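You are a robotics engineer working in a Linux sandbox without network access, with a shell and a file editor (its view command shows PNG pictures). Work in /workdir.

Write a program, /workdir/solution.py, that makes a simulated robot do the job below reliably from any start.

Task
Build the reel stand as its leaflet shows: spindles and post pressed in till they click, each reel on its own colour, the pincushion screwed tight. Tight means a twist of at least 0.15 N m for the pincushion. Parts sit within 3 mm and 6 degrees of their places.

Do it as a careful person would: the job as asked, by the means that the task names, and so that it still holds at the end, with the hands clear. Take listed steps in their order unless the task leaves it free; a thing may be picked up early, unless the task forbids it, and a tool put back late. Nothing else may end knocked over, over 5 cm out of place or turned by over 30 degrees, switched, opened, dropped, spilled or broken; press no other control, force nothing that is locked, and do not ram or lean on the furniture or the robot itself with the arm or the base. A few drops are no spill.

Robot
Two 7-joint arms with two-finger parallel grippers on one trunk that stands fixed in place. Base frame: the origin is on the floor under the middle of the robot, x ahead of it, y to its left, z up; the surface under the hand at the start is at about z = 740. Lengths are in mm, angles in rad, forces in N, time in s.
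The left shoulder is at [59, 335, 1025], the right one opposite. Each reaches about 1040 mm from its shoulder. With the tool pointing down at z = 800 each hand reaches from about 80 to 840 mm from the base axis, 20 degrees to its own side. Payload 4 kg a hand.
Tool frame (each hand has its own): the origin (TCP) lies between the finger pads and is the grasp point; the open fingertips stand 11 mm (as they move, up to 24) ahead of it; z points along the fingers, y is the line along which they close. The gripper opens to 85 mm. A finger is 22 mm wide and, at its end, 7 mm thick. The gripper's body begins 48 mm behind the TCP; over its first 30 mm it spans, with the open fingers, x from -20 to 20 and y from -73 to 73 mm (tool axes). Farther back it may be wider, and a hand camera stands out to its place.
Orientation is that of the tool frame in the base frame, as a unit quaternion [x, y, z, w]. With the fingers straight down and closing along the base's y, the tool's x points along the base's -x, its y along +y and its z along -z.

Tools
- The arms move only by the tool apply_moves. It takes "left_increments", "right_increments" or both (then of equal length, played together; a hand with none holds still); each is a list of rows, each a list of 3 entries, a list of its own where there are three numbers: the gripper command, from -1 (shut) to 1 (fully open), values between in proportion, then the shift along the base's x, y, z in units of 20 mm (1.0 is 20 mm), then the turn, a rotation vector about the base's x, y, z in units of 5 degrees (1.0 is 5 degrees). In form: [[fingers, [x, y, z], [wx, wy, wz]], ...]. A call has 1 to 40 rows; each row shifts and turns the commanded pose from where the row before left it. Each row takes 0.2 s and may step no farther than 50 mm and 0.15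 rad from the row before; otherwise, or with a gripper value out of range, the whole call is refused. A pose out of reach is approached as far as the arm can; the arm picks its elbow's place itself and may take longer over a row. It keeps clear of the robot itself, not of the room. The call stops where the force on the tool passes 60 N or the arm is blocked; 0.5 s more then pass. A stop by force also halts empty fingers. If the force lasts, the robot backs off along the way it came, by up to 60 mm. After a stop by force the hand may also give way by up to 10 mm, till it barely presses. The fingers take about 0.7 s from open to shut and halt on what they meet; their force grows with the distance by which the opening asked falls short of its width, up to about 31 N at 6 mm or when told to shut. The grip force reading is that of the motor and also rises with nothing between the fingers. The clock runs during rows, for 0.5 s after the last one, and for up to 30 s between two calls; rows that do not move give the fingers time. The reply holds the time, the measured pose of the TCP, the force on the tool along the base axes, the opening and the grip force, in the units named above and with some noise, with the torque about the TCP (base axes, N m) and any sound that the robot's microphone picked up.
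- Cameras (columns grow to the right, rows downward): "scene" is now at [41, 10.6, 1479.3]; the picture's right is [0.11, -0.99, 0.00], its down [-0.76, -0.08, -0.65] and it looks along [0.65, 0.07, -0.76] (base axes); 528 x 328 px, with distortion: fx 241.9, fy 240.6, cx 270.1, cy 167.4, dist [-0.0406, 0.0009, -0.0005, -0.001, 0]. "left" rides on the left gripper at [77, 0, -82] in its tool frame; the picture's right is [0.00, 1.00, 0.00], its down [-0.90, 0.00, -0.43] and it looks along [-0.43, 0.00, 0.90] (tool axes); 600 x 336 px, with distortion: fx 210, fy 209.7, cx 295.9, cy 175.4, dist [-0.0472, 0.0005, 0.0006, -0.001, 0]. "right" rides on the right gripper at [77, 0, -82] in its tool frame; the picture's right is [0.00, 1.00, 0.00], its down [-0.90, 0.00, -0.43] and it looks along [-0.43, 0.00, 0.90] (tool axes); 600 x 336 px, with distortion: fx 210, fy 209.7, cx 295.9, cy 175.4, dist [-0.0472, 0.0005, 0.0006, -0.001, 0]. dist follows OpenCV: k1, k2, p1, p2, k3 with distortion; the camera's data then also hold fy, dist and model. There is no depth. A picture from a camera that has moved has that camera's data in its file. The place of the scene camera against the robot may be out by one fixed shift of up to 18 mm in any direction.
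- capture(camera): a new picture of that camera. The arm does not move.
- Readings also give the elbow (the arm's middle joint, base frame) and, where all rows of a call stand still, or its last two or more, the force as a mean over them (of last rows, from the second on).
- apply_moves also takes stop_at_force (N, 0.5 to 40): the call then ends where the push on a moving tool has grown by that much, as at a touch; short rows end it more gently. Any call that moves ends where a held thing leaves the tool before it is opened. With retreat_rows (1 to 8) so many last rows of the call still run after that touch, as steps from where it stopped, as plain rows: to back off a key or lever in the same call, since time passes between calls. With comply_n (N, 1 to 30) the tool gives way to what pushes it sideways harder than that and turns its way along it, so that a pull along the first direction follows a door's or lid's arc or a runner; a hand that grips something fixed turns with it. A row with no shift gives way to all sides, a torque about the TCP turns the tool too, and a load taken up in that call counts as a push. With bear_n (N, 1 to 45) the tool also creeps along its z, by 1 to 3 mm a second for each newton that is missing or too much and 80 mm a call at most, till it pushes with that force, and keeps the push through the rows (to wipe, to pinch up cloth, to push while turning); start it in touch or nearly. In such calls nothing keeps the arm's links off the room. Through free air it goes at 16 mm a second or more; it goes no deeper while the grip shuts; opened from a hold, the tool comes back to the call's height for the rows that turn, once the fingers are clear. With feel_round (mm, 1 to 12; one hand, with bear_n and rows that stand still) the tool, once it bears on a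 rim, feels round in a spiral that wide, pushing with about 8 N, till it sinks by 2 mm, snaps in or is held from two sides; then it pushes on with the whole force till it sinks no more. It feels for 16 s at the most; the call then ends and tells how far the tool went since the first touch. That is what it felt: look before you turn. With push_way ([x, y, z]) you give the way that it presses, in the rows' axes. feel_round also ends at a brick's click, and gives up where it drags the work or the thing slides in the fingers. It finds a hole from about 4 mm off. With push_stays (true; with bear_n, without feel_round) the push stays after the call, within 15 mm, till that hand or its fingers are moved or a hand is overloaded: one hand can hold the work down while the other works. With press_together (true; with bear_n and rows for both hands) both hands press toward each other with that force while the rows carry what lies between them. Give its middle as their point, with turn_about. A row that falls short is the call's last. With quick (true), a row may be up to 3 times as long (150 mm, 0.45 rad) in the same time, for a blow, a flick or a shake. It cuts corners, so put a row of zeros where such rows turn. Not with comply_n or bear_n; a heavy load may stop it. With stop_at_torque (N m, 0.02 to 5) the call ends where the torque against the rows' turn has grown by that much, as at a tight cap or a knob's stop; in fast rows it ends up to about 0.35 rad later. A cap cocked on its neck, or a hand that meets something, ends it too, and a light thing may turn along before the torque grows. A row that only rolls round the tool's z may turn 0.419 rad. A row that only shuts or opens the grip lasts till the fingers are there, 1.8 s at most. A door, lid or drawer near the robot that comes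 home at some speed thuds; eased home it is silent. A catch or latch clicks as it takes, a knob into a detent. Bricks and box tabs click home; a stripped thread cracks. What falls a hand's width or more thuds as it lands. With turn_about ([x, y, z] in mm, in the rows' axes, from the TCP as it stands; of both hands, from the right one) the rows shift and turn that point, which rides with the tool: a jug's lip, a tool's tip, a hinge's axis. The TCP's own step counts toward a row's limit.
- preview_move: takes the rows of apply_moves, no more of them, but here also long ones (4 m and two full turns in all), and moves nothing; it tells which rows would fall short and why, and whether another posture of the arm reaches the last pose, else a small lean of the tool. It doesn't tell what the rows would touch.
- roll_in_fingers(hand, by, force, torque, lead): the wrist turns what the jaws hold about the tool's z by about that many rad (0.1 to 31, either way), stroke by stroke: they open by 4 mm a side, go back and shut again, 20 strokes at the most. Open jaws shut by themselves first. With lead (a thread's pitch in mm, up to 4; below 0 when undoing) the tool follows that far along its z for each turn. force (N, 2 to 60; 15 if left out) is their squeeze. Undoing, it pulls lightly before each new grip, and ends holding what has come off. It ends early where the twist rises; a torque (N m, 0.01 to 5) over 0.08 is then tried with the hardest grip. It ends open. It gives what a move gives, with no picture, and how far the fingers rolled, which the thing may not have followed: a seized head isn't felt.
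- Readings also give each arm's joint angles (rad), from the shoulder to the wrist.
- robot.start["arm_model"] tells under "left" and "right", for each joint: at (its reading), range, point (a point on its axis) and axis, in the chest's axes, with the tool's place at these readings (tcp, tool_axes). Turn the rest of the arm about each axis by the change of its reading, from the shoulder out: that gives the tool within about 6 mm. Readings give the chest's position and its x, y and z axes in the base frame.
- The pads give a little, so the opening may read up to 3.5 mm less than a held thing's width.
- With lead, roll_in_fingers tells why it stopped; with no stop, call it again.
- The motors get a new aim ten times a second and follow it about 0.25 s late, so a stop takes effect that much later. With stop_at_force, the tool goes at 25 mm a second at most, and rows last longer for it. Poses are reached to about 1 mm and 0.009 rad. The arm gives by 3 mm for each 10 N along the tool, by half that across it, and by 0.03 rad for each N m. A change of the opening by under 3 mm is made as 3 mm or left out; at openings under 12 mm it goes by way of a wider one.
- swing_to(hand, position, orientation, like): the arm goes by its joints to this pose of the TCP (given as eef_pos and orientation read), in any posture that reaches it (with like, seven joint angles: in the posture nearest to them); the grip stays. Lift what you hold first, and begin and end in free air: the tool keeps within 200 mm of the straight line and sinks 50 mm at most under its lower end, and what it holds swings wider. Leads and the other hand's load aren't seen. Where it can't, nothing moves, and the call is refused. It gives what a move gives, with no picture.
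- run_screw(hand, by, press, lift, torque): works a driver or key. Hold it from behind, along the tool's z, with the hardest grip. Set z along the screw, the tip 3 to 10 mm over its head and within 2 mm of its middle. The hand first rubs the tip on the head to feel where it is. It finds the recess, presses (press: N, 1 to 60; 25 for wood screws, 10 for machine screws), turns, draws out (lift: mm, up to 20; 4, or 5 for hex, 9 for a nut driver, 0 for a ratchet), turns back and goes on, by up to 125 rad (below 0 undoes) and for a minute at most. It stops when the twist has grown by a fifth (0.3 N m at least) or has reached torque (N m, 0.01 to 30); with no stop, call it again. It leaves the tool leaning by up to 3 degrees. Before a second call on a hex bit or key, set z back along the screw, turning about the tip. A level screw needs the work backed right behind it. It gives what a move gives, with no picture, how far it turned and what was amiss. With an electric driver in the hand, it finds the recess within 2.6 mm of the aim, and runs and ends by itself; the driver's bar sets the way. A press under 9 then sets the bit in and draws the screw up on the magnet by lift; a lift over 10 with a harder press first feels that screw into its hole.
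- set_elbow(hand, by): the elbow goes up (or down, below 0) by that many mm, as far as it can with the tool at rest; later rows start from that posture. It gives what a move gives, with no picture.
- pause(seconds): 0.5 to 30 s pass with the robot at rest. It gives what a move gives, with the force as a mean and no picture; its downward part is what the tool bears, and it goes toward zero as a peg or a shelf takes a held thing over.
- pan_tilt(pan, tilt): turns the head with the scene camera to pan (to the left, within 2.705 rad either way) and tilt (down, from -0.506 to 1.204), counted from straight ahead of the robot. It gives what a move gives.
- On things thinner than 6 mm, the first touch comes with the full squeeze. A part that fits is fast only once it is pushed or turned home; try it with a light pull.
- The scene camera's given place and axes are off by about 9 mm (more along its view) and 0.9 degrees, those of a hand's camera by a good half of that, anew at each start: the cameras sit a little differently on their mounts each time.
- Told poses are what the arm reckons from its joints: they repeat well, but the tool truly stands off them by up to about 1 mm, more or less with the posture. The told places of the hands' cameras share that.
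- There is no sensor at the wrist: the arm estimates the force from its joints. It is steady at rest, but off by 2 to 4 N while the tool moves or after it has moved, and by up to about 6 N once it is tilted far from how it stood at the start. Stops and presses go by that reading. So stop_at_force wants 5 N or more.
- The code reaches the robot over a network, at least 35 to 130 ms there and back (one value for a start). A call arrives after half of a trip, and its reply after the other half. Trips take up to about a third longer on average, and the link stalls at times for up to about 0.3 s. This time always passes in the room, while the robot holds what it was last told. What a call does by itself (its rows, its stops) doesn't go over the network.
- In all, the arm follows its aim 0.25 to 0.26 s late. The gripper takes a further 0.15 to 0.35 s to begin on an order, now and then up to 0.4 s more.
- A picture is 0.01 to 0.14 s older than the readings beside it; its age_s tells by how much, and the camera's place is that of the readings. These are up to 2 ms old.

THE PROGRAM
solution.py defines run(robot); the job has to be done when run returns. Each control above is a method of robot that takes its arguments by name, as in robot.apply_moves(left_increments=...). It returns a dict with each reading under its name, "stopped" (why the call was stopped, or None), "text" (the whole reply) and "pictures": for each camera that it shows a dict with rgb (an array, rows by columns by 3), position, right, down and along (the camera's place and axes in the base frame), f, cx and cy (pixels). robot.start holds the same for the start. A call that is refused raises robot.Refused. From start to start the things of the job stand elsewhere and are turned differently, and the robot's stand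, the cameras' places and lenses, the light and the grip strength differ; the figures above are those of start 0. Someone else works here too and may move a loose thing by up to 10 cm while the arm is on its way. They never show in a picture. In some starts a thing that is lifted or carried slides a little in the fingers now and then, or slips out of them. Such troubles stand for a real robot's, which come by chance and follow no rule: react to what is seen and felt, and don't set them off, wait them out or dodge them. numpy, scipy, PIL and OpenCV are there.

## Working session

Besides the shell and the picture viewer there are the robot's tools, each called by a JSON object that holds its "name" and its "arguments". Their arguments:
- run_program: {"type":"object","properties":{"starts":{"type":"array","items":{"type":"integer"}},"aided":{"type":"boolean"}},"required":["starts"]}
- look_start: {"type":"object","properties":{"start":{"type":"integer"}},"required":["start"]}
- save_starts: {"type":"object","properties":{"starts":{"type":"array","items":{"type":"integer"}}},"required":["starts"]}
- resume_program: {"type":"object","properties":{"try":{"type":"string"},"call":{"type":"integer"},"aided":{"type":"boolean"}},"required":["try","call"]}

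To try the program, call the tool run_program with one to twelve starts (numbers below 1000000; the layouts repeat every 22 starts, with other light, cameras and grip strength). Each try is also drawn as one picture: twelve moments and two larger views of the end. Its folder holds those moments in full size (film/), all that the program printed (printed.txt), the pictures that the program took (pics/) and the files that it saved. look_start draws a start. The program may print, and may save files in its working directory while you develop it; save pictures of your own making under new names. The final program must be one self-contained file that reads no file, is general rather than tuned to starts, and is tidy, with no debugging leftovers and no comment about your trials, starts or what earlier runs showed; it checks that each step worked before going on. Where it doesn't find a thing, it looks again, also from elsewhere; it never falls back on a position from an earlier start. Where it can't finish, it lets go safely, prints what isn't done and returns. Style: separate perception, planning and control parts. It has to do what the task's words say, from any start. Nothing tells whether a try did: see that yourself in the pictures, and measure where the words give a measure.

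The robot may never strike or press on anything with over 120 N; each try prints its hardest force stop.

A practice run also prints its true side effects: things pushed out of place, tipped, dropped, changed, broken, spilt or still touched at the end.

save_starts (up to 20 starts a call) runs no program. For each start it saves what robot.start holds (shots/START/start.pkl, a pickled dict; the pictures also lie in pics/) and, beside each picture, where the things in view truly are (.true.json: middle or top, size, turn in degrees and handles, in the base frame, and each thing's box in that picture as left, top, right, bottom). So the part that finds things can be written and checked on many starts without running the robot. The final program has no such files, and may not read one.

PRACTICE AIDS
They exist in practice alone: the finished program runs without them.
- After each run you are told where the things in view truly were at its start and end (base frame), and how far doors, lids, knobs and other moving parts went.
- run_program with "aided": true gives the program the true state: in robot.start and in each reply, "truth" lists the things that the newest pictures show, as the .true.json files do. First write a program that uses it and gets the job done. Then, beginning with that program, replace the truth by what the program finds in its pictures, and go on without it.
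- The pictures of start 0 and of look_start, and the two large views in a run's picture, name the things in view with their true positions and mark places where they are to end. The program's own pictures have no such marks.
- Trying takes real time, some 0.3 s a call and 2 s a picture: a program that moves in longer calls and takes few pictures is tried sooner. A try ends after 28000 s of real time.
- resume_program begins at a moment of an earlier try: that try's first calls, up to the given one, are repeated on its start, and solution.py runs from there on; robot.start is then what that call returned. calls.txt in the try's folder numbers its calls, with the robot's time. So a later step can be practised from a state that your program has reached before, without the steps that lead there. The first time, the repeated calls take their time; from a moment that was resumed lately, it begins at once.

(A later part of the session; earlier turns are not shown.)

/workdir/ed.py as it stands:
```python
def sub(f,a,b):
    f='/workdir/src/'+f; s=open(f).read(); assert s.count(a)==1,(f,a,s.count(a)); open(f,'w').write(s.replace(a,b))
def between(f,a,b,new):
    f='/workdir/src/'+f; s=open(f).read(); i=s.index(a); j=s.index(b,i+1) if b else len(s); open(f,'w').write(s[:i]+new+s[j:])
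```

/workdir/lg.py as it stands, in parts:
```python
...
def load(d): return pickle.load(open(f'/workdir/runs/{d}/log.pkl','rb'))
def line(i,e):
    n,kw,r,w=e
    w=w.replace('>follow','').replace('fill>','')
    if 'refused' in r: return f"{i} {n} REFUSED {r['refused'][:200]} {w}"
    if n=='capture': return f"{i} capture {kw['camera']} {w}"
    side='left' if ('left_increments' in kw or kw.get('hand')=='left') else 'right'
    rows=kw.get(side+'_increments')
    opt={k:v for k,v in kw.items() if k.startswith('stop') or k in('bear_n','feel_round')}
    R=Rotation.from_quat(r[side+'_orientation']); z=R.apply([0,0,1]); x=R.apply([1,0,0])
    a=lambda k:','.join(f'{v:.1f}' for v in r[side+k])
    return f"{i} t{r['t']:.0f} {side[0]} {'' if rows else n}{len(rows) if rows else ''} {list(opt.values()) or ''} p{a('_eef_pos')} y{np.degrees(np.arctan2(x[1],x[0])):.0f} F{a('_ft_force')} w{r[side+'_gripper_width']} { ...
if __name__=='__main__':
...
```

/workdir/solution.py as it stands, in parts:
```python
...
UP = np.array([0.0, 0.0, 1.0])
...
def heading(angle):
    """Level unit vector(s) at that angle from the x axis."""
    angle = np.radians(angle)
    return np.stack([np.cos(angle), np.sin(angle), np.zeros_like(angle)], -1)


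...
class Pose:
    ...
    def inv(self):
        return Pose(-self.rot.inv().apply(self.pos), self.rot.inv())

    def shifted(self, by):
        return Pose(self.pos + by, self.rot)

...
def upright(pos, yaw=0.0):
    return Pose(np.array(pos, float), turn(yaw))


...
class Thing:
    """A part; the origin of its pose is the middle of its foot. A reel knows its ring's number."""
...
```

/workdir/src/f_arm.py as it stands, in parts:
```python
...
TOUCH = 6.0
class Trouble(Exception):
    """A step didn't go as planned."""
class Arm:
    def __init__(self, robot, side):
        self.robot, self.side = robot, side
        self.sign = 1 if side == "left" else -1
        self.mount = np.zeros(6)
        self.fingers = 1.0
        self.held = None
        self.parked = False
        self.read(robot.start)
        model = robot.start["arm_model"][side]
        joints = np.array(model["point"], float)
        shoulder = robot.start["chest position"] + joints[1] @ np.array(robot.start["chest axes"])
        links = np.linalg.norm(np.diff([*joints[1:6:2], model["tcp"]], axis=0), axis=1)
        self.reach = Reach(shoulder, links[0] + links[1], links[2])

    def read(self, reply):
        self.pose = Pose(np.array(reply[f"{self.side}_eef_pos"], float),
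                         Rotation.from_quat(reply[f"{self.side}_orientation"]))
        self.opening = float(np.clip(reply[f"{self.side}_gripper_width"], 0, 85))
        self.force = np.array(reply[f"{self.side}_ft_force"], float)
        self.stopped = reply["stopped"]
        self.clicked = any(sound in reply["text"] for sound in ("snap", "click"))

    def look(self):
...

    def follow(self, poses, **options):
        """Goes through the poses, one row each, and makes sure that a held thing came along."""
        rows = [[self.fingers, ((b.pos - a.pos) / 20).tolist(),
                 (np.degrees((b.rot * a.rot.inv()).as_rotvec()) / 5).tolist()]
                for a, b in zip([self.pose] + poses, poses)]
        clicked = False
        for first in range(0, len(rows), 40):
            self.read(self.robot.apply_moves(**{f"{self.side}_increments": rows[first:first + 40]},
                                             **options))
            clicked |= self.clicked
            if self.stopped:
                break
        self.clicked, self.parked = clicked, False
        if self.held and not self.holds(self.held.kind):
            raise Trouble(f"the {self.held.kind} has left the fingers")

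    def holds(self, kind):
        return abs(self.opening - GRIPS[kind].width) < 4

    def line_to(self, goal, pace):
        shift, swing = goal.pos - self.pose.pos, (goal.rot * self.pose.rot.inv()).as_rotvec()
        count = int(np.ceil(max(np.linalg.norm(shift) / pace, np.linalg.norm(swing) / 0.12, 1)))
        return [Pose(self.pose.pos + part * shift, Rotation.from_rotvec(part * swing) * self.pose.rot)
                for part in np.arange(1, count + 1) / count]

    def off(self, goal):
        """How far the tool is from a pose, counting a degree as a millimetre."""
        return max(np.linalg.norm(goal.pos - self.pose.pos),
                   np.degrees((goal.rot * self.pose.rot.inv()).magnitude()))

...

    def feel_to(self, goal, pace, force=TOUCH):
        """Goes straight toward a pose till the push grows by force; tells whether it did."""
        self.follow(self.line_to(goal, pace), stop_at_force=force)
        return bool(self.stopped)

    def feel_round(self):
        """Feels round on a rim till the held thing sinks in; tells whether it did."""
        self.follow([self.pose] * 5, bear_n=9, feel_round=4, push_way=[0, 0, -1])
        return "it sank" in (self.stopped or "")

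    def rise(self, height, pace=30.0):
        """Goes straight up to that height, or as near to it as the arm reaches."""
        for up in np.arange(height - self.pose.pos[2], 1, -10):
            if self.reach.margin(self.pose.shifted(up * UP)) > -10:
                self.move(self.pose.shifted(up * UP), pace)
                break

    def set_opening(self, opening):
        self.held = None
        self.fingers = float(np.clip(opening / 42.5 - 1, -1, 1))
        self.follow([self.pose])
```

{"name": "run_program", "arguments": {"starts": [0,1,4,5,6,7,8,9]}}

```text
start 0: the program ran to its end; ended at 1180 s after 808 calls; force stops 0; side effects: none; picture: runs/016_start0/film.png
truly, at the start (base frame, mm): reel stand base middle [714.0, 2.0, 758.0], turned -97.0 degrees; red cotton reel middle [730.0, 418.0, 763.0], turned 61.0 degrees; orange cotton reel middle [625.0, 213.0, 763.0], turned -164.0 degrees; yellow cotton reel middle [786.0, 221.0, 763.0], turned 83.0 degrees; green cotton reel middle [592.0, 404.0, 763.0], turned 150.0 degrees; blue cotton reel middle [544.0, 16.0, 763.0], turned -12.0 degrees; purple cotton reel middle [546.0, 228.0, 763.0], turned 125.0 degrees; bobbin disc middle [666.0, -214.0, 752.0], turned 122.0 degrees; bobbin middle [673.0, -348.0, 746.0], turned -139.0 degrees; bobbin middle [546.0, -139.0, 746.0], turned 64.0 degrees; bobbin middle [784.0, -243.0, 746.0], turned -34.0 degrees; bobbin middle [554.0, -372.0, 746.0], turned -103.0 degrees; spindle middle [578.0, 307.0, 783.0], turned -83.0 degrees; spindle middle [618.0, 312.0, 783.0], turned -83.0 degrees; spindle middle [658.0, 316.0, 783.0], turned -83.0 degrees; spindle middle [698.0, 321.0, 783.0], turned -83.0 degrees
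truly, at the end (base frame, mm): reel stand base middle [700.0, -6.0, 758.0], turned -99.0 degrees; red cotton reel middle [730.0, 418.0, 763.0], turned 61.0 degrees; orange cotton reel middle [625.0, 213.0, 763.0], turned -164.0 degrees; yellow cotton reel middle [786.0, 221.0, 763.0], turned 83.0 degrees; green cotton reel middle [592.0, 404.0, 763.0], turned 150.0 degrees; blue cotton reel middle [544.0, 16.0, 763.0], turned -12.0 degrees; purple cotton reel middle [546.0, 228.0, 763.0], turned 125.0 degrees; bobbin disc middle [666.0, -214.0, 752.0], turned 122.0 degrees; bobbin middle [673.0, -348.0, 746.0], turned -139.0 degrees; bobbin middle [546.0, -139.0, 746.0], turned 64.0 degrees; bobbin middle [780.0, -240.0, 746.0], turned -32.0 degrees; bobbin middle [554.0, -372.0, 746.0], turned -103.0 degrees; spindle middle [581.0, 306.0, 784.0], turned -75.0 degrees; spindle middle [618.0, 311.0, 783.0], turned -83.0 degrees; spindle middle [658.0, 316.0, 783.0], turned -83.0 degrees; spindle middle [697.0, 321.0, 783.0], turned -83.0 degrees
47 the stand isn't where it was
83 the stand isn't where it was
117 the stand isn't where it was
155 the stand isn't where it was
gave up on spindle
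184 the spindle isn't where it was
212 the spindle isn't where it was
238 the spindle isn't where it was
266 the spindle isn't where it was
gave up on spindle
292 the spindle isn't where it was
319 the spindle isn't where it was
345 the spindle isn't where it was
369 the spindle isn't where it was
gave up on spindle
397 the spindle isn't where it was
429 the stand isn't where it was
457 the spindle has moved
483 the spindle has moved
gave up on spindle
510 the spindle has moved
535 the spindle has moved
560 the spindle has moved
586 the spindle has moved
gave up on spindle
611 the spindle has moved
637 the spindle has moved
665 the spindle has moved
690 the spindle isn't where it was
gave up on spindle
726 the stand isn't where it was
750 no post is in sight
770 no post is in sight
790 no post is in sight
gave up on post

start 1: the program ran to its end; ended at 597 s after 403 calls; force stops 1, the hardest at 70 N; side effects: rs gallery is still touched; rs bobbin is still touched; rs cushion is still touched; picture: runs/016_start1/film.png
truly, at the start (base frame, mm): reel stand base middle [700.0, 0.0, 758.0], turned -90.0 degrees; red cotton reel middle [659.0, 289.0, 763.0], turned 42.0 degrees; orange cotton reel middle [757.0, 171.0, 763.0], turned 98.0 degrees; yellow cotton reel middle [572.0, 290.0, 763.0], turned -67.0 degrees; green cotton reel middle [556.0, 76.0, 763.0], turned -171.0 degrees; blue cotton reel middle [727.0, 267.0, 763.0], turned -147.0 degrees; purple cotton reel middle [589.0, 212.0, 763.0], turned -155.0 degrees; bobbin disc middle [618.0, -287.0, 752.0], turned 83.0 degrees; bobbin middle [692.0, -382.0, 746.0], turned 41.0 degrees; bobbin middle [659.0, -168.0, 746.0], turned 75.0 degrees; bobbin middle [763.0,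 -205.0, 746.0], turned -56.0 degrees; bobbin middle [552.0, -134.0, 746.0], turned 122.0 degrees; spindle middle [595.0, 391.0, 783.0], turned -88.0 degrees; spindle middle [635.0, 392.0, 783.0], turned -88.0 degrees; spindle middle [675.0, 393.0, 783.0], turned -88.0 degrees; spindle middle [715.0, 394.0, 783.0], turned -88.0 degrees
truly, at the end (base frame, mm): reel stand base middle [766.0, -315.0, 759.0], turned -122.0 degrees; red cotton reel middle [730.0, -247.0, 785.0], turned -13.0 degrees; orange cotton reel middle [807.0, -250.0, 785.0], turned 57.0 degrees; yellow cotton reel middle [844.0, -319.0, 785.0], turned -117.0 degrees; green cotton reel middle [802.0, -385.0, 785.0], turned 158.0 degrees; blue cotton reel middle [725.0, -381.0, 785.0], turned 155.0 degrees; purple cotton reel middle [688.0, -313.0, 785.0], turned 154.0 degrees; bobbin disc middle [766.0, -315.0, 870.0], turned 57.0 degrees; bobbin middle [746.0, -347.0, 874.0], turned 71.0 degrees; bobbin middle [787.0, -282.0, 869.0], turned 98.0 degrees; bobbin middle [735.0, -295.0, 871.0], turned -69.0 degrees; bobbin middle [799.0, -335.0, 871.0], turned 85.0 degrees; spindle middle [844.0, -318.0, 786.0], turned -150.0 degrees; spindle middle [802.0, -384.0, 786.0], turned -157.0 degrees; spindle middle [808.0, -249.0, 786.0], turned -146.0 degrees; spindle middle [724.0, -381.0, 786.0], turned -159.0 degrees
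pressing on top of the post
400 the stand isn't where it was
   self.fill(Slot("cushion", post, (CUSHION_SEAT - BASE_TOP) * UP))
    ~~~~~~~~~^^^^^^^^^^^^^^^^^^^^^^^^^^^^^^^^^^^^^^^^^^^^^^^^^^^^^^^
  File "solution.py", line 1448, in fill
    self.travel(arm, arm.taken_at.shifted(26 * UP))
    ~~~~~~~~~~~^^^^^^^^^^^^^^^^^^^^^^^^^^^^^^^^^^^^
  File "solution.py", line 1136, in travel
    arm.move(goal, pace=25)
    ~~~~~~~~^^^^^^^^^^^^^^^
  File "solution.py", line 1038, in move
    raise Trouble(f"the {self.side} arm was stopped: {self.stopped}")
<run_path>.Trouble: the right arm was stopped: stopped in row 6 (right hand): the force on the tool passed its limit at 70 N (the readings are from after the stop); the commanded pose is now the measured one

start 4: the program ran to its end; ended at 703 s after 483 calls; force stops 0; side effects: none; picture: runs/016_start4/film.png
truly, at the start (base frame, mm): reel stand base middle [728.0, -97.0, 758.0], turned -90.0 degrees; red cotton reel middle [558.0, 4.0, 763.0], turned -119.0 degrees; orange cotton reel middle [574.0, 67.0, 763.0], turned 3.0 degrees; yellow cotton reel middle [634.0, 68.0, 763.0], turned 64.0 degrees; green cotton reel middle [745.0, 117.0, 763.0], turned -32.0 degrees; blue cotton reel middle [775.0, 181.0, 763.0], turned 94.0 degrees; purple cotton reel middle [554.0, -71.0, 763.0], turned -54.0 degrees; bobbin disc middle [681.0, -303.0, 752.0], turned -173.0 degrees; bobbin middle [581.0, -275.0, 746.0], turned -113.0 degrees; bobbin middle [585.0, -449.0, 746.0], turned -4.0 degrees; bobbin middle [535.0, -261.0, 746.0], turned -54.0 degrees; bobbin middle [815.0, -397.0, 746.0], turned 151.0 degrees; spindle middle [585.0, 264.0, 783.0], turned -81.0 degrees; spindle middle [624.0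, 271.0, 783.0], turned -81.0 degrees; spindle middle [664.0, 277.0, 783.0], turned -81.0 degrees; spindle middle [703.0, 284.0, 783.0], turned -81.0 degrees
truly, at the end (base frame, mm): reel stand base middle [747.0, -107.0, 758.0], turned -90.0 degrees; red cotton reel middle [558.0, 4.0, 763.0], turned -119.0 degrees; orange cotton reel middle [574.0, 67.0, 763.0], turned 3.0 degrees; yellow cotton reel middle [634.0, 68.0, 763.0], turned 64.0 degrees; green cotton reel middle [745.0, 117.0, 763.0], turned -32.0 degrees; blue cotton reel middle [775.0, 181.0, 763.0], turned 94.0 degrees; purple cotton reel middle [554.0, -71.0, 763.0], turned -54.0 degrees; bobbin disc middle [681.0, -303.0, 752.0], turned -173.0 degrees; bobbin middle [581.0, -275.0, 746.0], turned -113.0 degrees; bobbin middle [585.0, -449.0, 746.0], turned -4.0 degrees; bobbin middle [535.0, -261.0, 746.0], turned -54.0 degrees; bobbin middle [815.0, -397.0, 746.0], turned 151.0 degrees; spindle middle [815.0, -145.0, 787.0], turned -95.0 degrees; spindle middle [663.0, 87.0, 744.0], turned -168.0 degrees; spindle middle [663.0, 275.0, 783.0], turned -80.0 degrees; spindle middle [702.0, 282.0, 783.0], turned -80.0 degrees
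pressing on top of the spindle
73 the left arm fell short by 26 mm
116 the stand isn't where it was
150 the stand isn't where it was
190 the stand isn't where it was
gave up on spindle
227 the stand isn't where it was
263 the stand isn't where it was
300 the stand isn't where it was
338 the stand isn't where it was
gave up on spindle
373 the stand isn't where it was
409 the stand isn't where it was
449 the stand isn't where it was
482 the stand isn't where it was
   spindles = {k: self.fill(Slot("spindle", self.base, HOLES[k] + HOLE_FLOOR * UP)) for k in far_first}
                   ~~~~~~~~~^^^^^^^^^^^^^^^^^^^^^^^^^^^^^^^^^^^^^^^^^^^^^^^^^^^^^^^^
  File "solution.py", line 1448, in fill
    self.travel(arm, arm.taken_at.shifted(26 * UP))
    ~~~~~~~~~~~^^^^^^^^^^^^^^^^^^^^^^^^^^^^^^^^^^^^
  File "solution.py", line 1129, in travel
    arm.move(over)
    ~~~~~~~~^^^^^^
  File "solution.py", line 1036, in move
    self.follow(self.line_to(goal, pace))
    ~~~~~~~~~~~^^^^^^^^^^^^^^^^^^^^^^^^^^
  File "solution.py", line 1015, in follow
    raise Trouble(f"the {self.held.kind} has left the fingers")
<run_path>.Trouble: the spindle has left the fingers

start 5: the program ran to its end; ended at 1339 s after 915 calls; force stops 0; side effects: none; picture: runs/016_start5/film.png
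truly, at the start (base frame, mm): reel stand base middle [719.0, 14.0, 758.0], turned -83.0 degrees; red cotton reel middle [799.0, 191.0, 763.0], turned -80.0 degrees; orange cotton reel middle [601.0, 186.0, 763.0], turned 78.0 degrees; yellow cotton reel middle [672.0, 413.0, 763.0], turned -45.0 degrees; green cotton reel middle [555.0, -25.0, 763.0], turned -15.0 degrees; blue cotton reel middle [600.0, 412.0, 763.0], turned 20.0 degrees; purple cotton reel middle [716.0, 248.0, 763.0], turned 149.0 degrees; bobbin disc middle [660.0, -200.0, 752.0], turned -117.0 degrees; bobbin middle [645.0, -305.0, 746.0], turned 32.0 degrees; bobbin middle [549.0, -332.0, 746.0], turned 81.0 degrees; bobbin middle [663.0, -354.0, 746.0], turned 103.0 degrees; bobbin middle [712.0, -314.0, 746.0], turned -144.0 degrees; spindle middle [595.0, 350.0, 783.0], turned -90.0 degrees; spindle middle [635.0, 350.0, 783.0], turned -90.0 degrees; spindle middle [675.0, 350.0, 783.0], turned -90.0 degrees; spindle middle [715.0, 350.0, 783.0], turned -90.0 degrees
truly, at the end (base frame, mm): reel stand base middle [693.0, 24.0, 758.0], turned -80.0 degrees; red cotton reel middle [619.0, 51.0, 785.0], turned -88.0 degrees; orange cotton reel middle [679.0, 101.0, 785.0], turned 80.0 degrees; yellow cotton reel middle [752.0, 73.0, 785.0], turned -88.0 degrees; green cotton reel middle [555.0, -25.0, 763.0], turned -15.0 degrees; blue cotton reel middle [706.0, -53.0, 785.0], turned -42.0 degrees; purple cotton reel middle [632.0, -25.0, 785.0], turned 132.0 degrees; bobbin disc middle [693.0, 24.0, 869.0], turned -82.0 degrees; bobbin middle [698.0, -13.0, 871.0], turned 103.0 degrees; bobbin middle [730.0, 29.0, 871.0], turned 96.0 degrees; bobbin middle [687.0, 62.0, 871.0],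 turned -177.0 degrees; bobbin middle [708.0, -315.0, 746.0], turned -133.0 degrees; spindle middle [753.0, 74.0, 786.0], turned -127.0 degrees; spindle middle [706.0, -53.0, 786.0], turned -124.0 degrees; spindle middle [680.0, 101.0, 786.0], turned -108.0 degrees; spindle middle [633.0, -26.0, 786.0], turned -118.0 degrees
49 the stand isn't where it was
88 the stand isn't where it was
122 the stand isn't where it was
154 the stand isn't where it was
gave up on spindle
188 the stand isn't where it was
227 the stand isn't where it was
265 the stand isn't where it was
pressing on top of the post
632 the stand isn't where it was
671 the stand isn't where it was
708 the stand isn't where it was
743 the stand isn't where it was
gave up on bobbin
779 the stand isn't where it was
814 the stand isn't where it was
852 the stand isn't where it was
890 the stand isn't where it was
gave up on cushion

start 6: the program ran to its end; ended at 581 s after 400 calls; force stops 1, the hardest at 94 N; side effects: rs cushion is still touched; rs bobbin is still touched; picture: runs/016_start6/film.png
truly, at the start (base frame, mm): reel stand base middle [691.0, 108.0, 758.0], turned -13.0 degrees; red cotton reel middle [639.0, 367.0, 763.0], turned -62.0 degrees; orange cotton reel middle [542.0, 371.0, 763.0], turned -167.0 degrees; yellow cotton reel middle [795.0, 497.0, 763.0], turned -87.0 degrees; green cotton reel middle [640.0, 281.0, 763.0], turned -96.0 degrees; blue cotton reel middle [759.0, 304.0, 763.0], turned -61.0 degrees; purple cotton reel middle [762.0, 379.0, 763.0], turned -89.0 degrees; bobbin disc middle [609.0, -108.0, 752.0], turned -94.0 degrees; bobbin middle [618.0, -225.0, 746.0], turned 140.0 degrees; bobbin middle [814.0, -231.0, 746.0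], turned -29.0 degrees; bobbin middle [554.0, -260.0, 746.0], turned 149.0 degrees; bobbin middle [805.0, -75.0, 746.0], turned -175.0 degrees; spindle middle [590.0, 442.0, 783.0], turned -92.0 degrees; spindle middle [630.0, 441.0, 783.0], turned -92.0 degrees; spindle middle [670.0, 440.0, 783.0], turned -92.0 degrees; spindle middle [710.0, 439.0, 783.0], turned -92.0 degrees
truly, at the end (base frame, mm): reel stand base middle [714.0, -256.0, 759.0], turned -72.0 degrees; red cotton reel middle [638.0, -241.0, 785.0], turned -151.0 degrees; orange cotton reel middle [690.0, -183.0, 785.0], turned 109.0 degrees; yellow cotton reel middle [766.0, -199.0, 785.0], turned 169.0 degrees; green cotton reel middle [790.0, -272.0, 785.0], turned -163.0 degrees; blue cotton reel middle [739.0, -330.0, 785.0], turned -137.0 degrees; purple cotton reel middle [663.0, -315.0, 785.0], turned -127.0 degrees; bobbin disc middle [714.0, -257.0, 870.0], turned -160.0 degrees; bobbin middle [750.0, -243.0, 871.0], turned 128.0 degrees; bobbin middle [701.0, -221.0, 873.0], turned -64.0 degrees; bobbin middle [727.0, -293.0, 870.0], turned 85.0 degrees; bobbin middle [679.0, -270.0, 871.0], turned 152.0 degrees; spindle middle [738.0, -330.0, 786.0], turned 179.0 degrees; spindle middle [790.0, -272.0, 786.0], turned -175.0 degrees; spindle middle [662.0, -315.0, 786.0], turned 174.0 degrees; spindle middle [766.0, -198.0, 786.0], turned -174.0 degrees
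398 the stand isn't where it was
   self.fill(Slot("cushion", post, (CUSHION_SEAT - BASE_TOP) * UP))
    ~~~~~~~~~^^^^^^^^^^^^^^^^^^^^^^^^^^^^^^^^^^^^^^^^^^^^^^^^^^^^^^^
  File "solution.py", line 1448, in fill
    self.travel(arm, arm.taken_at.shifted(26 * UP))
    ~~~~~~~~~~~^^^^^^^^^^^^^^^^^^^^^^^^^^^^^^^^^^^^
  File "solution.py", line 1136, in travel
    arm.move(goal, pace=25)
    ~~~~~~~~^^^^^^^^^^^^^^^
  File "solution.py", line 1038, in move
    raise Trouble(f"the {self.side} arm was stopped: {self.stopped}")
<run_path>.Trouble: the right arm was stopped: stopped in row 6 (right hand): the force on the tool passed its limit at 94 N (the readings are from after the stop); the commanded pose is now the measured one

start 7: the program ran to its end; ended at 754 s after 510 calls; force stops 1, the hardest at 60 N; side effects: rs gallery is still touched; rs cushion is still touched; picture: runs/016_start7/film.png
truly, at the start (base frame, mm): reel stand base middle [704.0, -12.0, 758.0], turned -91.0 degrees; red cotton reel middle [646.0, 138.0, 763.0], turned -85.0 degrees; orange cotton reel middle [799.0, 275.0, 763.0], turned -157.0 degrees; yellow cotton reel middle [563.0, 125.0, 763.0], turned 89.0 degrees; green cotton reel middle [658.0, 281.0, 763.0], turned 21.0 degrees; blue cotton reel middle [626.0, 208.0, 763.0], turned 10.0 degrees; purple cotton reel middle [777.0, 179.0, 763.0], turned 37.0 degrees; bobbin disc middle [606.0, -230.0, 752.0], turned -114.0 degrees; bobbin middle [814.0, -370.0, 746.0], turned -97.0 degrees; bobbin middle [564.0, 43.0, 746.0], turned -126.0 degrees; bobbin middle [729.0, -309.0, 746.0], turned -153.0 degrees; bobbin middle [643.0, -391.0, 746.0], turned 46.0 degrees; spindle middle [572.0, 368.0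, 783.0], turned -91.0 degrees; spindle middle [612.0, 368.0, 783.0], turned -91.0 degrees; spindle middle [652.0, 367.0, 783.0], turned -91.0 degrees; spindle middle [692.0, 367.0, 783.0], turned -91.0 degrees
truly, at the end (base frame, mm): reel stand base middle [743.0, -177.0, 758.0], turned -125.0 degrees; red cotton reel middle [711.0, -107.0, 785.0], turned -133.0 degrees; orange cotton reel middle [788.0, -114.0, 785.0], turned 148.0 degrees; yellow cotton reel middle [563.0, 125.0, 763.0], turned 89.0 degrees; green cotton reel middle [775.0, -248.0, 785.0], turned -40.0 degrees; blue cotton reel middle [698.0, -241.0, 785.0], turned -49.0 degrees; purple cotton reel middle [666.0, -170.0, 785.0], turned -22.0 degrees; bobbin disc middle [743.0, -177.0, 869.0], turned -127.0 degrees; bobbin middle [713.0, -155.0, 871.0], turned -108.0 degrees; bobbin middle [774.0, -200.0, 871.0], turned -136.0 degrees; bobbin middle [767.0, -147.0, 871.0], turned -126.0 degrees; bobbin middle [721.0, -207.0, 871.0], turned 77.0 degrees; spindle middle [776.0, -248.0, 786.0], turned -141.0 degrees; spindle middle [788.0, -114.0, 786.0], turned -156.0 degrees; spindle middle [698.0, -241.0, 786.0], turned -165.0 degrees; spindle middle [711.0, -106.0, 786.0], turned -161.0 degrees
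48 the stand isn't where it was
82 the stand isn't where it was
118 the stand isn't where it was
153 the stand isn't where it was
gave up on spindle
508 the stand isn't where it was
   self.fill(Slot("cushion", post, (CUSHION_SEAT - BASE_TOP) * UP))
    ~~~~~~~~~^^^^^^^^^^^^^^^^^^^^^^^^^^^^^^^^^^^^^^^^^^^^^^^^^^^^^^^
  File "solution.py", line 1448, in fill
    self.travel(arm, arm.taken_at.shifted(26 * UP))
    ~~~~~~~~~~~^^^^^^^^^^^^^^^^^^^^^^^^^^^^^^^^^^^^
  File "solution.py", line 1136, in travel
    arm.move(goal, pace=25)
    ~~~~~~~~^^^^^^^^^^^^^^^
  File "solution.py", line 1038, in move
    raise Trouble(f"the {self.side} arm was stopped: {self.stopped}")
<run_path>.Trouble: the right arm was stopped: stopped in row 5 (right hand): the force on the tool passed its limit at 60 N (the readings are from after the stop); the commanded pose is now the measured one

start 8: the program ran to its end; ended at 596 s after 419 calls; force stops 1, the hardest at 79 N; side effects: rs gallery is still touched; rs bobbin is still touched; rs bobbin is still touched; rs cushion is still touched; picture: runs/016_start8/film.png
truly, at the start (base frame, mm): reel stand base middle [704.0, -10.0, 758.0], turned -83.0 degrees; red cotton reel middle [528.0, 105.0, 763.0], turned -54.0 degrees; orange cotton reel middle [593.0, 293.0, 763.0], turned -80.0 degrees; yellow cotton reel middle [719.0, 283.0, 763.0], turned -8.0 degrees; green cotton reel middle [728.0, 205.0, 763.0], turned -140.0 degrees; blue cotton reel middle [657.0, 244.0, 763.0], turned 23.0 degrees; purple cotton reel middle [802.0, 236.0, 763.0], turned 100.0 degrees; bobbin disc middle [611.0, -208.0, 752.0], turned -173.0 degrees; bobbin middle [725.0, -169.0, 746.0], turned -61.0 degrees;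 bobbin middle [762.0, -349.0, 746.0], turned 177.0 degrees; bobbin middle [605.0, -320.0, 746.0], turned -165.0 degrees; bobbin middle [680.0, -332.0, 746.0], turned 16.0 degrees; spindle middle [605.0, 356.0, 783.0], turned -90.0 degrees; spindle middle [645.0, 356.0, 783.0], turned -90.0 degrees; spindle middle [685.0, 356.0, 783.0], turned -90.0 degrees; spindle middle [725.0, 355.0, 783.0], turned -90.0 degrees
truly, at the end (base frame, mm): reel stand base middle [760.0, -242.0, 759.0], turned -132.0 degrees; red cotton reel middle [737.0, -168.0, 786.0], turned -108.0 degrees; orange cotton reel middle [813.0, -184.0, 785.0], turned -120.0 degrees; yellow cotton reel middle [836.0, -259.0, 785.0], turned -77.0 degrees; green cotton reel middle [784.0, -316.0, 785.0], turned 150.0 degrees; blue cotton reel middle [708.0, -299.0, 786.0], turned -52.0 degrees; purple cotton reel middle [685.0, -225.0, 786.0], turned 22.0 degrees; bobbin disc middle [762.0, -242.0, 870.0], turned 138.0 degrees; bobbin middle [788.0, -213.0, 871.0], turned -47.0 degrees; bobbin middle [734.0, -216.0, 874.0], turned 144.0 degrees; bobbin middle [790.0, -268.0, 870.0], turned 169.0 degrees; bobbin middle [736.0, -270.0, 872.0], turned 38.0 degrees; spindle middle [784.0, -316.0, 786.0], turned -179.0 degrees; spindle middle [837.0, -258.0, 786.0], turned -167.0 degrees; spindle middle [708.0, -300.0, 786.0], turned -177.0 degrees; spindle middle [813.0, -184.0, 786.0], turned -167.0 degrees
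167 the reel isn't where it was
417 the stand isn't where it was
   self.fill(Slot("cushion", post, (CUSHION_SEAT - BASE_TOP) * UP))
    ~~~~~~~~~^^^^^^^^^^^^^^^^^^^^^^^^^^^^^^^^^^^^^^^^^^^^^^^^^^^^^^^
  File "solution.py", line 1448, in fill
    self.travel(arm, arm.taken_at.shifted(26 * UP))
    ~~~~~~~~~~~^^^^^^^^^^^^^^^^^^^^^^^^^^^^^^^^^^^^
  File "solution.py", line 1136, in travel
    arm.move(goal, pace=25)
    ~~~~~~~~^^^^^^^^^^^^^^^
  File "solution.py", line 1038, in move
    raise Trouble(f"the {self.side} arm was stopped: {self.stopped}")
<run_path>.Trouble: the right arm was stopped: stopped in row 6 (right hand): the force on the tool passed its limit at 79 N (the readings are from after the stop); the commanded pose is now the measured one

start 9: the program ran to its end; ended at 548 s after 357 calls; force stops 0; side effects: none; picture: runs/016_start9/film.png
truly, at the start (base frame, mm): reel stand base middle [694.0, 39.0, 758.0], turned 175.0 degrees; red cotton reel middle [610.0, 202.0, 763.0], turned -173.0 degrees; orange cotton reel middle [570.0, 411.0, 763.0], turned -29.0 degrees; yellow cotton reel middle [608.0, 268.0, 763.0], turned -124.0 degrees; green cotton reel middle [732.0, 434.0, 763.0], turned -151.0 degrees; blue cotton reel middle [660.0, 408.0, 763.0], turned -169.0 degrees; purple cotton reel middle [740.0, 241.0, 763.0], turned -19.0 degrees; bobbin disc middle [597.0, -234.0, 752.0], turned -165.0 degrees; bobbin middle [517.0, -18.0, 746.0], turned 59.0 degrees; bobbin middle [702.0, -286.0, 746.0], turned 104.0 degrees; bobbin middle [648.0, -134.0, 746.0], turned -100.0 degrees; bobbin middle [718.0, -351.0, 746.0], turned 80.0 degrees; spindle middle [604.0, 340.0, 783.0], turned -91.0 degrees; spindle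 middle [644.0, 339.0, 783.0], turned -91.0 degrees; spindle middle [684.0, 338.0, 783.0], turned -91.0 degrees; spindle middle [724.0, 337.0, 783.0], turned -91.0 degrees
truly, at the end (base frame, mm): reel stand base middle [695.0, 22.0, 758.0], turned 175.0 degrees; red cotton reel middle [740.0, 87.0, 785.0], turned 173.0 degrees; orange cotton reel middle [772.0, 16.0, 785.0], turned -66.0 degrees; yellow cotton reel middle [728.0, -48.0, 785.0], turned -144.0 degrees; green cotton reel middle [650.0, -41.0, 785.0], turned 168.0 degrees; blue cotton reel middle [617.0, 30.0, 785.0], turned 156.0 degrees; purple cotton reel middle [662.0, 93.0, 785.0], turned -33.0 degrees; bobbin disc middle [597.0, -234.0, 752.0], turned -165.0 degrees; bobbin middle [517.0, -18.0, 746.0], turned 59.0 degrees; bobbin middle [702.0, -286.0, 746.0], turned 104.0 degrees; bobbin middle [648.0, -134.0, 746.0], turned -100.0 degrees; bobbin middle [718.0, -351.0, 746.0], turned 80.0 degrees; spindle middle [772.0, 15.0, 786.0], turned -115.0 degrees; spindle middle [739.0, 86.0, 786.0], turned -110.0 degrees; spindle middle [727.0, -49.0, 786.0], turned -121.0 degrees; spindle middle [662.0, 93.0, 786.0], turned -112.0 degrees
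272 the stand isn't where it was
295 no post is in sight
314 no post is in sight
336 the post isn't where it was
gave up on post
```

```bash
cd /workdir; (for s in 0 1 4 5; do OMP_NUM_THREADS=1 python replay.py 016_start$s; done > /tmp/r1 2>&1 &) ; (for s in 6 7 8 9; do OMP_NUM_THREADS=1 python replay.py 016_start$s; done > /tmp/r2 2>&1 &) ; cat > t12.py <<'EOF'
from lg import *
for d in sys.argv[1:]:
    L=load(d); prev=None
    print(d)
    for i,(n,kw,r,w) in enumerate(L):
        if n!='apply_moves': continue
        s='left' if 'left_increments' in kw else 'right'
        if 'feel_round' in kw:
            print('  ',i,s[0],'w',r[s+'_gripper_width'],'dt %.1f'%(r['t']-prev['t']),np.subtract(r[s+'_eef_pos'],prev[s+'_eef_pos']),r.get('heard',''),(r['stopped'] or 'None').split('):')[-1].split('; the comm')[0][:110])
        prev=r
EOF
python t12.py 016_start{0,1,4,5,6,7,8,9}
```

```text
016_start0
   40 l w 7.7 dt 15.0 [ -5.7  -9.7 -10.7]  None
016_start1
   41 l w 7.9 dt 2.6 [  0.6  -0.6 -10.9] snap  it sank and bears again, or is held from two sides
   59 l w 7.9 dt 2.9 [ -1.4   0.9 -10.4]   it sank and bears again, or is held from two sides
   79 l w 7.9 dt 3.7 [ -1.1   0.  -10.9]   it sank and bears again, or is held from two sides
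   98 l w 7.9 dt 6.2 [ -1.   -0.3 -11.4] snap  it sank and bears again, or is held from two sides
   116 l w 7.9 dt 2.5 [  0.5   0.1 -11.4] snap  it sank and bears again, or is held from two sides
   397 r w 44.9 dt 17.3 [-6.1 -1.4  1.4]   it sank and bears again, or is held from two sides
016_start4
   109 l w 7.6 dt 8.2 [-6.9 -6.4 -0.1]  None
016_start5
   42 l w 7.6 dt 18.0 [ -2.5   3.5 -12.7]  None
   302 l w 7.6 dt 2.9 [ -0.9   1.1 -11. ]   it sank and bears again, or is held from two sides
   323 l w 8.0 dt 17.1 [ -8.4  -5.5 -12.9]  None
   332 l w 7.6 dt 17.8 [  0.7  -3.9 -14.6]  None
   403 l w 8.0 dt 3.0 [ -1.3   0.  -10.6]   it sank and bears again, or is held from two sides
   625 r w 20.4 dt 18.0 [ -5.9   0.2 -14.5]  None
016_start6
   113 l w 7.9 dt 2.5 [  0.6  -0.3 -11.3] snap  it sank and bears again, or is held from two sides
   269 r w 27.9 dt 3.5 [ -0.3  -1.1 -11.6]   it sank and bears again, or is held from two sides
   291 l w 27.9 dt 7.2 [ -3.1   0.3 -16.3]   it sank and bears again, or is held from two sides
   390 r w 44.4 dt 17.2 [-2.3 -2.8  1.1]  None
016_start7
   41 l w 8.1 dt 15.6 [ -7.3  -4.2 -10.9]  None
   188 l w 7.6 dt 2.9 [ -0.7   1.  -10.2]   it sank and bears again, or is held from two sides
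   208 l w 8.1 dt 3.2 [  0.4  -0.1 -11.8] snap  it sank and bears again, or is held from two sides
   247 l w 8.1 dt 3.0 [ -1.    0.3 -11.4]   it sank and bears again, or is held from two sides
   268 l w 8.1 dt 2.8 [ -0.1  -0.4 -10.4]   it sank and bears again, or is held from two sides
   500 r w 44.4 dt 17.2 [ 1.3  6.  -0.4]  None
016_start8
   40 l w 8.0 dt 10.4 [  2.6   9.4 -11.8] snap  it sank and bears again, or is held from two sides
   60 l w 8.0 dt 2.5 [  0.4   0.  -11. ] snap  it sank and bears again, or is held from two sides
   81 l w 8.0 dt 3.0 [ -1.5   0.4 -10.5]   it sank and bears again, or is held from two sides
   296 r w 28.0 dt 7.0 [  0.1   0.2 -12.3] snap  it sank and bears again, or is held from two sides
   408 r w 44.4 dt 17.6 [-1.4  5.  -3.2]  None
016_start9
   117 l w 7.9 dt 2.3 [  1.3  -0.5 -11.2] snap  it sank and bears again, or is held from two sides
   134 l w 7.9 dt 3.0 [ -0.9   0.9 -11.7] snap  it sank and bears again, or is held from two sides
   265 r w 27.9 dt 15.4 [  1.5 -10.6 -10.7]  None
```

```bash
cd /workdir && python lg.py 016_start4 36 74 | cut -c1-120 | grep -v 'travel>move$'; python lg.py 016_start4 476 490 | cut -c1-140; python - <<'EOF'
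from lg import *
L=load('016_start4')
for i in (70,71,72,73): print(i,L[i][2]['text'].split('tilt')[-1][15:300].replace('\n',' | '), L[i][2].get('left_joint angles'))
print(L[-1][2]['text'].split('tilt')[-1][15:400])
EOF
```

```text
36 t67 l 3  p581.1,262.9,892.5 y-7 F-3.2,-0.2,-3.9 w7.6   put>start_on_seat>aim>travel>rise>move
39 capture left put>start_on_seat>aim>look
40 t73 l 2  p793.1,-134.1,822.1 y-33 F-2.8,-0.1,-0.5 w7.6   put>start_on_seat>move
41 t75 l 10 [6.0] p792.9,-135.0,812.3 y-32 F-3.8,2.5,3.3 w7.6   put>start_on_seat>feel_to
42 t76 l 2  p793.0,-135.4,822.0 y-32 F-1.7,0.3,-1.3 w7.6   put>start_on_seat>rise>move
43 t77 l 1  p793.1,-135.4,829.6 y-32 F0.2,-1.7,-3.1 w7.6   put>start_on_seat>rise>move
44 t79 l 4  p792.8,-134.2,946.0 y-33 F-2.4,0.7,0.2 w7.6   put>start_on_seat>aim>travel>rise>move
47 capture left put>start_on_seat>aim>look
48 t82 l 2  p791.9,-134.5,822.5 y-33 F-1.9,1.7,-0.1 w7.6   put>start_on_seat>move
49 t83 l 1  p793.6,-133.7,822.3 y-33 F-1.5,-0.4,-0.6 w7.6   put>start_on_seat>move
50 t86 l 10 [6.0] p793.0,-134.7,812.2 y-32 F-1.8,0.5,3.3 w7.6   put>start_on_seat>feel_to
51 t87 l 2  p793.1,-135.4,825.1 y-33 F0.4,0.0,-1.4 w7.6   put>start_on_seat>rise>move
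52 t88 l 5  p792.4,-135.3,945.9 y-33 F-0.4,-2.3,-2.7 w7.6   put>start_on_seat>aim>travel>rise>move
55 capture left put>start_on_seat>aim>look
56 t93 l 2  p790.0,-132.7,822.0 y-33 F-0.2,-0.5,-1.8 w7.6   put>start_on_seat>move
57 t95 l 10 [6.0] p791.6,-133.4,808.3 y-33 F0.1,-1.9,-0.6 w7.6   put>start_on_seat>feel_to
58 t98 l 10 [16] p791.7,-132.8,801.3 y-32 F-4.8,3.5,12.7 w7.6   put>press_home>feel_to
59 t98 l 1  p791.5,-132.6,801.5 y-32 F-0.3,0.3,2.2 w7.6   put>press_home
60 t100 l 1  p791.3,-132.6,800.6 y-32 F-1.4,-0.8,-1.7 w26.4   put>set_opening
61 t102 l 6  p791.3,-132.4,883.8 y-32 F-0.9,0.7,-1.1 w26.4   put>rise>move
62 capture left put>sits>look
63 t103 l 1  p791.4,-132.4,883.8 y-32 F-0.9,0.5,-1.0 w0.0   put>press_on_top>set_opening
64 t104 l 1  p790.7,-133.1,911.7 y-32 F-2.4,-0.1,-2.5 w0.0   put>press_on_top>travel>rise>move
69 t112 l swing_to  p740.9,-101.5,981.3 y-32 F0.4,-1.6,-2.2 w0.0   put>press_on_top>travel>swing
73 t119 l 1  p775.3,-123.1,928.8 y-32 F-1.6,-1.1,-0.6 w26.0   set_opening
476 t693 l 1  p620.4,269.2,797.9 y-7 F-2.2,0.2,-0.2 w7.6   take>set_opening
477 t694 l 3  p620.2,268.7,823.9 y-7 F-0.5,-0.2,0.7 w7.6   take>rise>move
478 t696 l 3  p620.0,269.2,894.6 y-7 F-3.8,0.5,-1.8 w7.6   put>start_on_seat>aim>travel>rise>move
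479 t699 l 12  p711.0,-163.8,893.6 y-37 F0.1,-0.2,-0.5 w7.6   put>start_on_seat>aim>travel>move
480 t700 l 3  p712.0,-161.8,827.6 y-37 F-0.3,1.1,-0.5 w7.6   put>start_on_seat>aim>travel>move
481 capture left put>start_on_seat>aim>look
482 t701 l 3  p711.0,-162.2,897.5 y-37 F-0.8,1.1,-2.4 w7.6   travel>rise>move
483 t703 l 12  p655.0,108.9,899.5 y-18 F-3.7,-0.1,0.0 w0.0 STOP thud travel>move
70 1] [0.567, 1.283, 0.23, 0.038, -0.232, 1.381, 0.007]
71 1] [0.569, 1.293, 0.262, 0.038, -0.258, 1.361, 0.007]
72 1] [0.569, 1.297, 0.26, 0.045, -0.258, 1.353, 0.009]
73 1] [0.569, 1.297, 0.26, 0.045, -0.258, 1.353, 0.009]
1]
heard: thud
stopped in row 8 (left hand): the held thing left the tool; the commanded pose is now the measured one
```

```bash
cd /workdir && cat /tmp/r1 /tmp/r2; python lg.py 016_start1 393 401 | cut -c1-110; python lg.py 016_start6 386 399 | cut -c1-110;  python lg.py 016_start8 404 418 | cut -c1-110; python lg.py 016_start1 1 400 'press_' | cut -c1-110 | tail -9
```

```text
EXC the right arm was stopped: stopped in row 6 (right hand): the force on the tool passed its limit at 94 N (the readings are from after the stop); the commanded pose is now the measured one
016_start6 86
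393 t568 r 1  p695.4,-4.7,931.9 y64 F0.9,-2.4,-0.8 w44.9   put>start_on_seat>aim>travel>move
394 capture right put>start_on_seat>aim>look
395 t569 r 1  p695.3,-5.1,923.6 y64 F-0.5,-1.1,-0.5 w44.9   put>start_on_seat>move
396 t571 r 10 [6.0] p695.6,-5.6,918.8 y64 F-0.5,-1.8,0.7 w44.9 STOP  put>start_on_seat>feel_to
397 t588 r 5 [9, 4] p689.5,-7.0,920.2 y67 F3.5,0.7,-3.3 w44.9 STOP  put>start_on_seat>feel_round
398 t590 r 5 [0.6] p687.7,-4.7,919.8 y40 F2.8,0.3,-0.9 w44.9   put>screw_home
399 capture right put>screw_home>look
400 t592 r 1  p687.9,-7.8,942.0 y40 F0.1,-0.8,-11.0 w44.9   travel>rise>move
386 t548 r 1  p688.3,101.8,930.6 y71 F2.3,0.3,-0.6 w44.4   put>start_on_seat>aim>travel>move
387 capture right put>start_on_seat>aim>look
388 t549 r 1  p688.7,102.1,925.0 y71 F1.6,-0.2,0.1 w44.4   put>start_on_seat>move
389 t552 r 10 [6.0] p688.9,101.7,918.5 y71 F0.7,-1.2,0.6 w44.4 STOP  put>start_on_seat>feel_to
390 t569 r 5 [9, 4] p686.6,98.9,919.6 y71 F9.6,4.3,5.9 w44.4   put>start_on_seat>feel_round
391 t570 r 2  p678.7,100.8,919.1 y72 F3.6,2.7,-2.1 w44.4   put>start_on_seat>rise>move
392 t571 r 2  p689.3,94.7,930.4 y71 F1.7,-0.9,-10.8 w44.4   put>start_on_seat>rise>move
393 t573 r 1  p686.7,99.4,930.2 y71 F2.4,-0.1,-11.8 w44.4   put>start_on_seat>rise>move
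394 t574 r 1  p687.1,98.9,944.7 y71 F0.5,-0.1,-9.7 w44.4   put>start_on_seat>aim>travel>rise>move
395 t575 r 1  p688.6,102.1,944.6 y72 F1.4,-2.0,-9.3 w44.4   put>start_on_seat>aim>travel>move
396 t576 r 1  p689.1,102.6,934.0 y71 F2.6,-0.8,-9.1 w44.4   put>start_on_seat>aim>travel>move
397 capture right put>start_on_seat>aim>look
398 t577 r 1  p688.1,103.3,944.9 y71 F1.9,0.1,-10.0 w44.4   travel>rise>move
404 t564 r 1  p700.9,-8.7,931.1 y63 F0.3,0.3,-0.7 w44.4   put>start_on_seat>aim>travel>move
405 capture right put>start_on_seat>aim>look
406 t565 r 1  p700.6,-9.7,922.3 y63 F1.6,1.3,0.3 w44.4   put>start_on_seat>move
407 t567 r 10 [6.0] p701.0,-9.0,921.6 y63 F1.0,1.0,0.3 w44.4 STOP  put>start_on_seat>feel_to
408 t584 r 5 [9, 4] p699.6,-4.0,918.4 y64 F1.8,4.0,6.6 w44.4   put>start_on_seat>feel_round
409 t585 r 1  p698.3,-5.0,918.9 y64 F3.1,5.1,-2.3 w44.4   put>start_on_seat>rise>move
410 t586 r 1  p700.6,-6.6,924.9 y64 F0.6,0.5,-9.3 w44.4   put>start_on_seat>rise>move
411 t587 r 1  p699.8,-3.9,929.5 y64 F1.1,0.0,-9.8 w44.4   put>start_on_seat>rise>move
412 t587 r 1  p699.7,-3.8,945.6 y64 F0.8,0.3,-9.5 w44.4   put>start_on_seat>aim>travel>rise>move
413 t588 r 1  p700.5,-4.7,942.9 y64 F0.7,-0.9,-9.9 w44.4   put>start_on_seat>aim>travel>rise>move
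414 t590 r 1  p699.8,-8.8,942.5 y64 F1.6,0.4,-10.2 w44.4   put>start_on_seat>aim>travel>move
415 t590 r 1  p699.8,-8.6,932.8 y63 F0.2,0.3,-8.9 w44.4   put>start_on_seat>aim>travel>move
416 capture right put>start_on_seat>aim>look
417 t591 r 1  p699.2,-8.9,941.1 y63 F1.3,0.7,-10.5 w44.4   travel>rise>move
135 t214 l 10 [16] p629.5,-37.4,800.7 y-33 F1.4,0.4,2.4 w7.9 STOP snap put>press_home>feel_to
271 t402 r 10 [16] p696.7,0.1,845.1 y-0 F-0.1,-0.6,0.3 w28.1 STOP  put>press_home>feel_to
272 t405 r 11 [22] p697.8,0.2,844.7 y-0 F-1.0,-1.7,0.8 w28.1 STOP  put>press_home>feel_to
276 t410 r 1  p696.8,-0.5,951.1 y0 F-0.5,-1.5,-1.5 w0.0   put>press_on_top>set_opening
277 t412 r 5  p699.5,0.9,931.7 y28 F0.4,-1.0,-0.1 w0.0   put>press_on_top>travel>move
278 t413 r 1  p701.0,1.6,926.6 y27 F0.9,-1.2,-0.6 w0.0   put>press_on_top>travel>move
279 t417 r 21 [28] p700.9,2.0,916.4 y28 F-0.1,-1.3,0.6 w0.0 STOP snap put>press_on_top>feel_to
280 t418 r 3  p701.3,1.2,948.9 y28 F-0.1,-1.0,-1.0 w0.0   put>press_on_top>rise>move
281 t420 r 1  p701.0,1.2,949.7 y28 F-0.7,-1.4,-1.1 w60.4   put>press_on_top>set_opening
```

```bash
cd /workdir && python - <<'EOF'
from lg import *
L=load('016_start4')
for i in range(64,78):
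    n,kw,r,w=L[i]
    if n=='apply_moves' and 'left_increments' in kw: print(i,(20*np.sum([x[1] for x in kw['left_increments']],0)),r['left_eef_pos'],[k+':'+str(r[k])[:150] for k in r if not k.startswith(('left_','right_','chest','head','left j')) and k not in('t','text','pictures','stopped')], r['text'].split('\n')[-1][:200] if 'tilt' not in r['text'].split('\n')[-1] else '')
EOF
cat /tmp/r1 /tmp/r2
```

```text
64 [ 0.   0.  27.9] [790.7, -133.1, 911.7] [] 
65 [ 1.  -0.7 -0. ] [790.7, -132.6, 910.6] ['left hand out of reach, approached as far as the arm can:row 2 (row 2: joint 4 at its end (1 is at the shoulder); short by 2.0 mm and 0.07 rad)'] 
66 [ 1.  -1.2  1.1] [790.6, -131.8, 911.6] ['left hand out of reach, approached as far as the arm can:row 1 (row 1: joint 4 at its end (1 is at the shoulder); short by 3.0 mm and 0.052 rad)'] 
67 [ 1.1 -2.   0.1] [788.6, -132.1, 912.3] ['left hand out of reach, approached as far as the arm can:row 1 (row 1: joint 4 at its end (1 is at the shoulder); short by 3.0 mm and 0.052 rad)'] 
68 [-50.6  32.3  70. ] [738.6, -99.3, 981.6] [] 
70 [ 50.8 -32.3 -69.6] [769.9, -120.0, 939.4] ['left hand out of reach, approached as far as the arm can:row 2 (row 2: joint 4 at its end (1 is at the shoulder); short by 7.0 mm and 0.0 rad)'] 
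71 [ 21.8 -13.8 -27.7] [774.0, -122.3, 932.3] ['left hand out of reach, approached as far as the arm can:row 1 (row 1: joint 4 at its end (1 is at the shoulder); short by 30.0 mm and 0.017 rad)'] 
72 [ 17.7 -11.5 -20.6] [775.3, -123.1, 928.8] ['left hand out of reach, approached as far as the arm can:row 1 (row 1: joint 4 at its end (1 is at the shoulder); short by 26.0 mm and 0.017 rad)'] 
73 [0. 0. 0.] [775.3, -123.1, 928.8] [] 
74 [-235.3  563.1   61.2] [539.6, 440.4, 990.6] [] 
EXC the right arm was stopped: stopped in row 6 (right hand): the force on the tool passed its limit at 94 N (the readings are from after the stop); the commanded pose is now the measured one
016_start6 86
EXC the right arm was stopped: stopped in row 5 (right hand): the force on the tool passed its limit at 60 N (the readings are from after the stop); the commanded pose is now the measured one
016_start7 115
```

```bash
cd /workdir && python - <<'EOF'
from ed import *
sub('f_arm.py','''        self.read(robot.start)
''','''        self.read(robot.start)
        self.aim = self.pose
''')
sub('f_arm.py','''        self.clicked = any(sound in reply["text"] for sound in ("snap", "click"))
''','''        self.fell_short = "out of reach" in reply["text"]
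        self.clicks += any(sound in str(reply.get("heard")) for sound in ("snap", "click"))
''')
sub('f_arm.py','''        self.held = None
        self.parked = False
''','''        self.held = None
        self.parked = False
        self.clicks = 0
''')
between('f_arm.py','    def follow','    def holds','''    def follow(self, poses, **options):
        """Goes through the poses, one row each, and makes sure that a held thing came along.

        Rows count from the commanded pose, which lies off the measured one while the arm presses.
        """
        rows = [[self.fingers, ((b.pos - a.pos) / 20).tolist(),
                 (np.degrees((b.rot * a.rot.inv()).as_rotvec()) / 5).tolist()]
                for a, b in zip([self.aim] + poses, poses)]
        for first in range(0, len(rows), 40):
            self.read(self.robot.apply_moves(**{f"{self.side}_increments": rows[first:first + 40]},
                                             **options))
            if self.stopped or self.fell_short:
                break
        pressing = not (self.stopped or self.fell_short) and self.off(poses[-1]) > 1.8
        self.aim, self.parked = poses[-1] if pressing else self.pose, False
        if self.held and not self.holds(self.held.kind):
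            raise Trouble(f"the {self.held.kind} has left the fingers")

''')
sub('f_arm.py','''        self.parked = False

    def feel_to''','''        self.aim, self.parked = self.pose, False

    def feel_to''')
between('f_arm.py','    def feel_to','    def rise','''    def feel_to(self, goal, pace, force=TOUCH):
        """Goes straight toward a pose till the push grows by force, and eases off there."""
        self.follow(self.line_to(goal, pace), stop_at_force=force)
        self.ease()

    def ease(self):
        if self.aim is not self.pose:
            self.follow([self.pose])

    def wiggle(self, radius):
        """Bears down lightly and goes once round a small circle, so that a part slips off a rim."""
        down = self.pose.shifted(-4.5 * UP)
        ways = heading(self.pose.yaw + np.arange(180, 571, 30.0))
        self.follow([down] + [down.shifted(radius * way) for way in ways] + [down])
        self.ease()

    def is_held_down(self):
        """Tries with a light pull whether the held thing is fast."""
        start = self.pose
        self.follow([start.shifted(2.5 * UP), start.shifted(5 * UP)])
        fast = self.pose.pos[2] - start.pos[2] < 2.8
        self.follow([start])
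        return fast

''')
EOF
cat src/[a-f]_*.py > solution.py; cat >> solution.py <<'EOF'
def run(robot):
    class R:
        start={**robot.start,'arm_model':{s:{'point':np.eye(7,3),'tcp':[0,0,0]} for s in('left','right')}}
        apply_moves=robot.apply_moves
    a=Arm(R,'right'); a.fingers=-1.0; a.held=Thing('cushion',upright(UP))
    for r in (1.5,2.5,0):
        z=a.pose.pos.copy(); f=a.is_held_down(); print(z,f,a.force)
        if f or not r: break
        a.wiggle(r); print(a.pose.pos); a.feel_to(a.pose.shifted(-9*UP),1.5)
EOF
```

```text
(no output)
```

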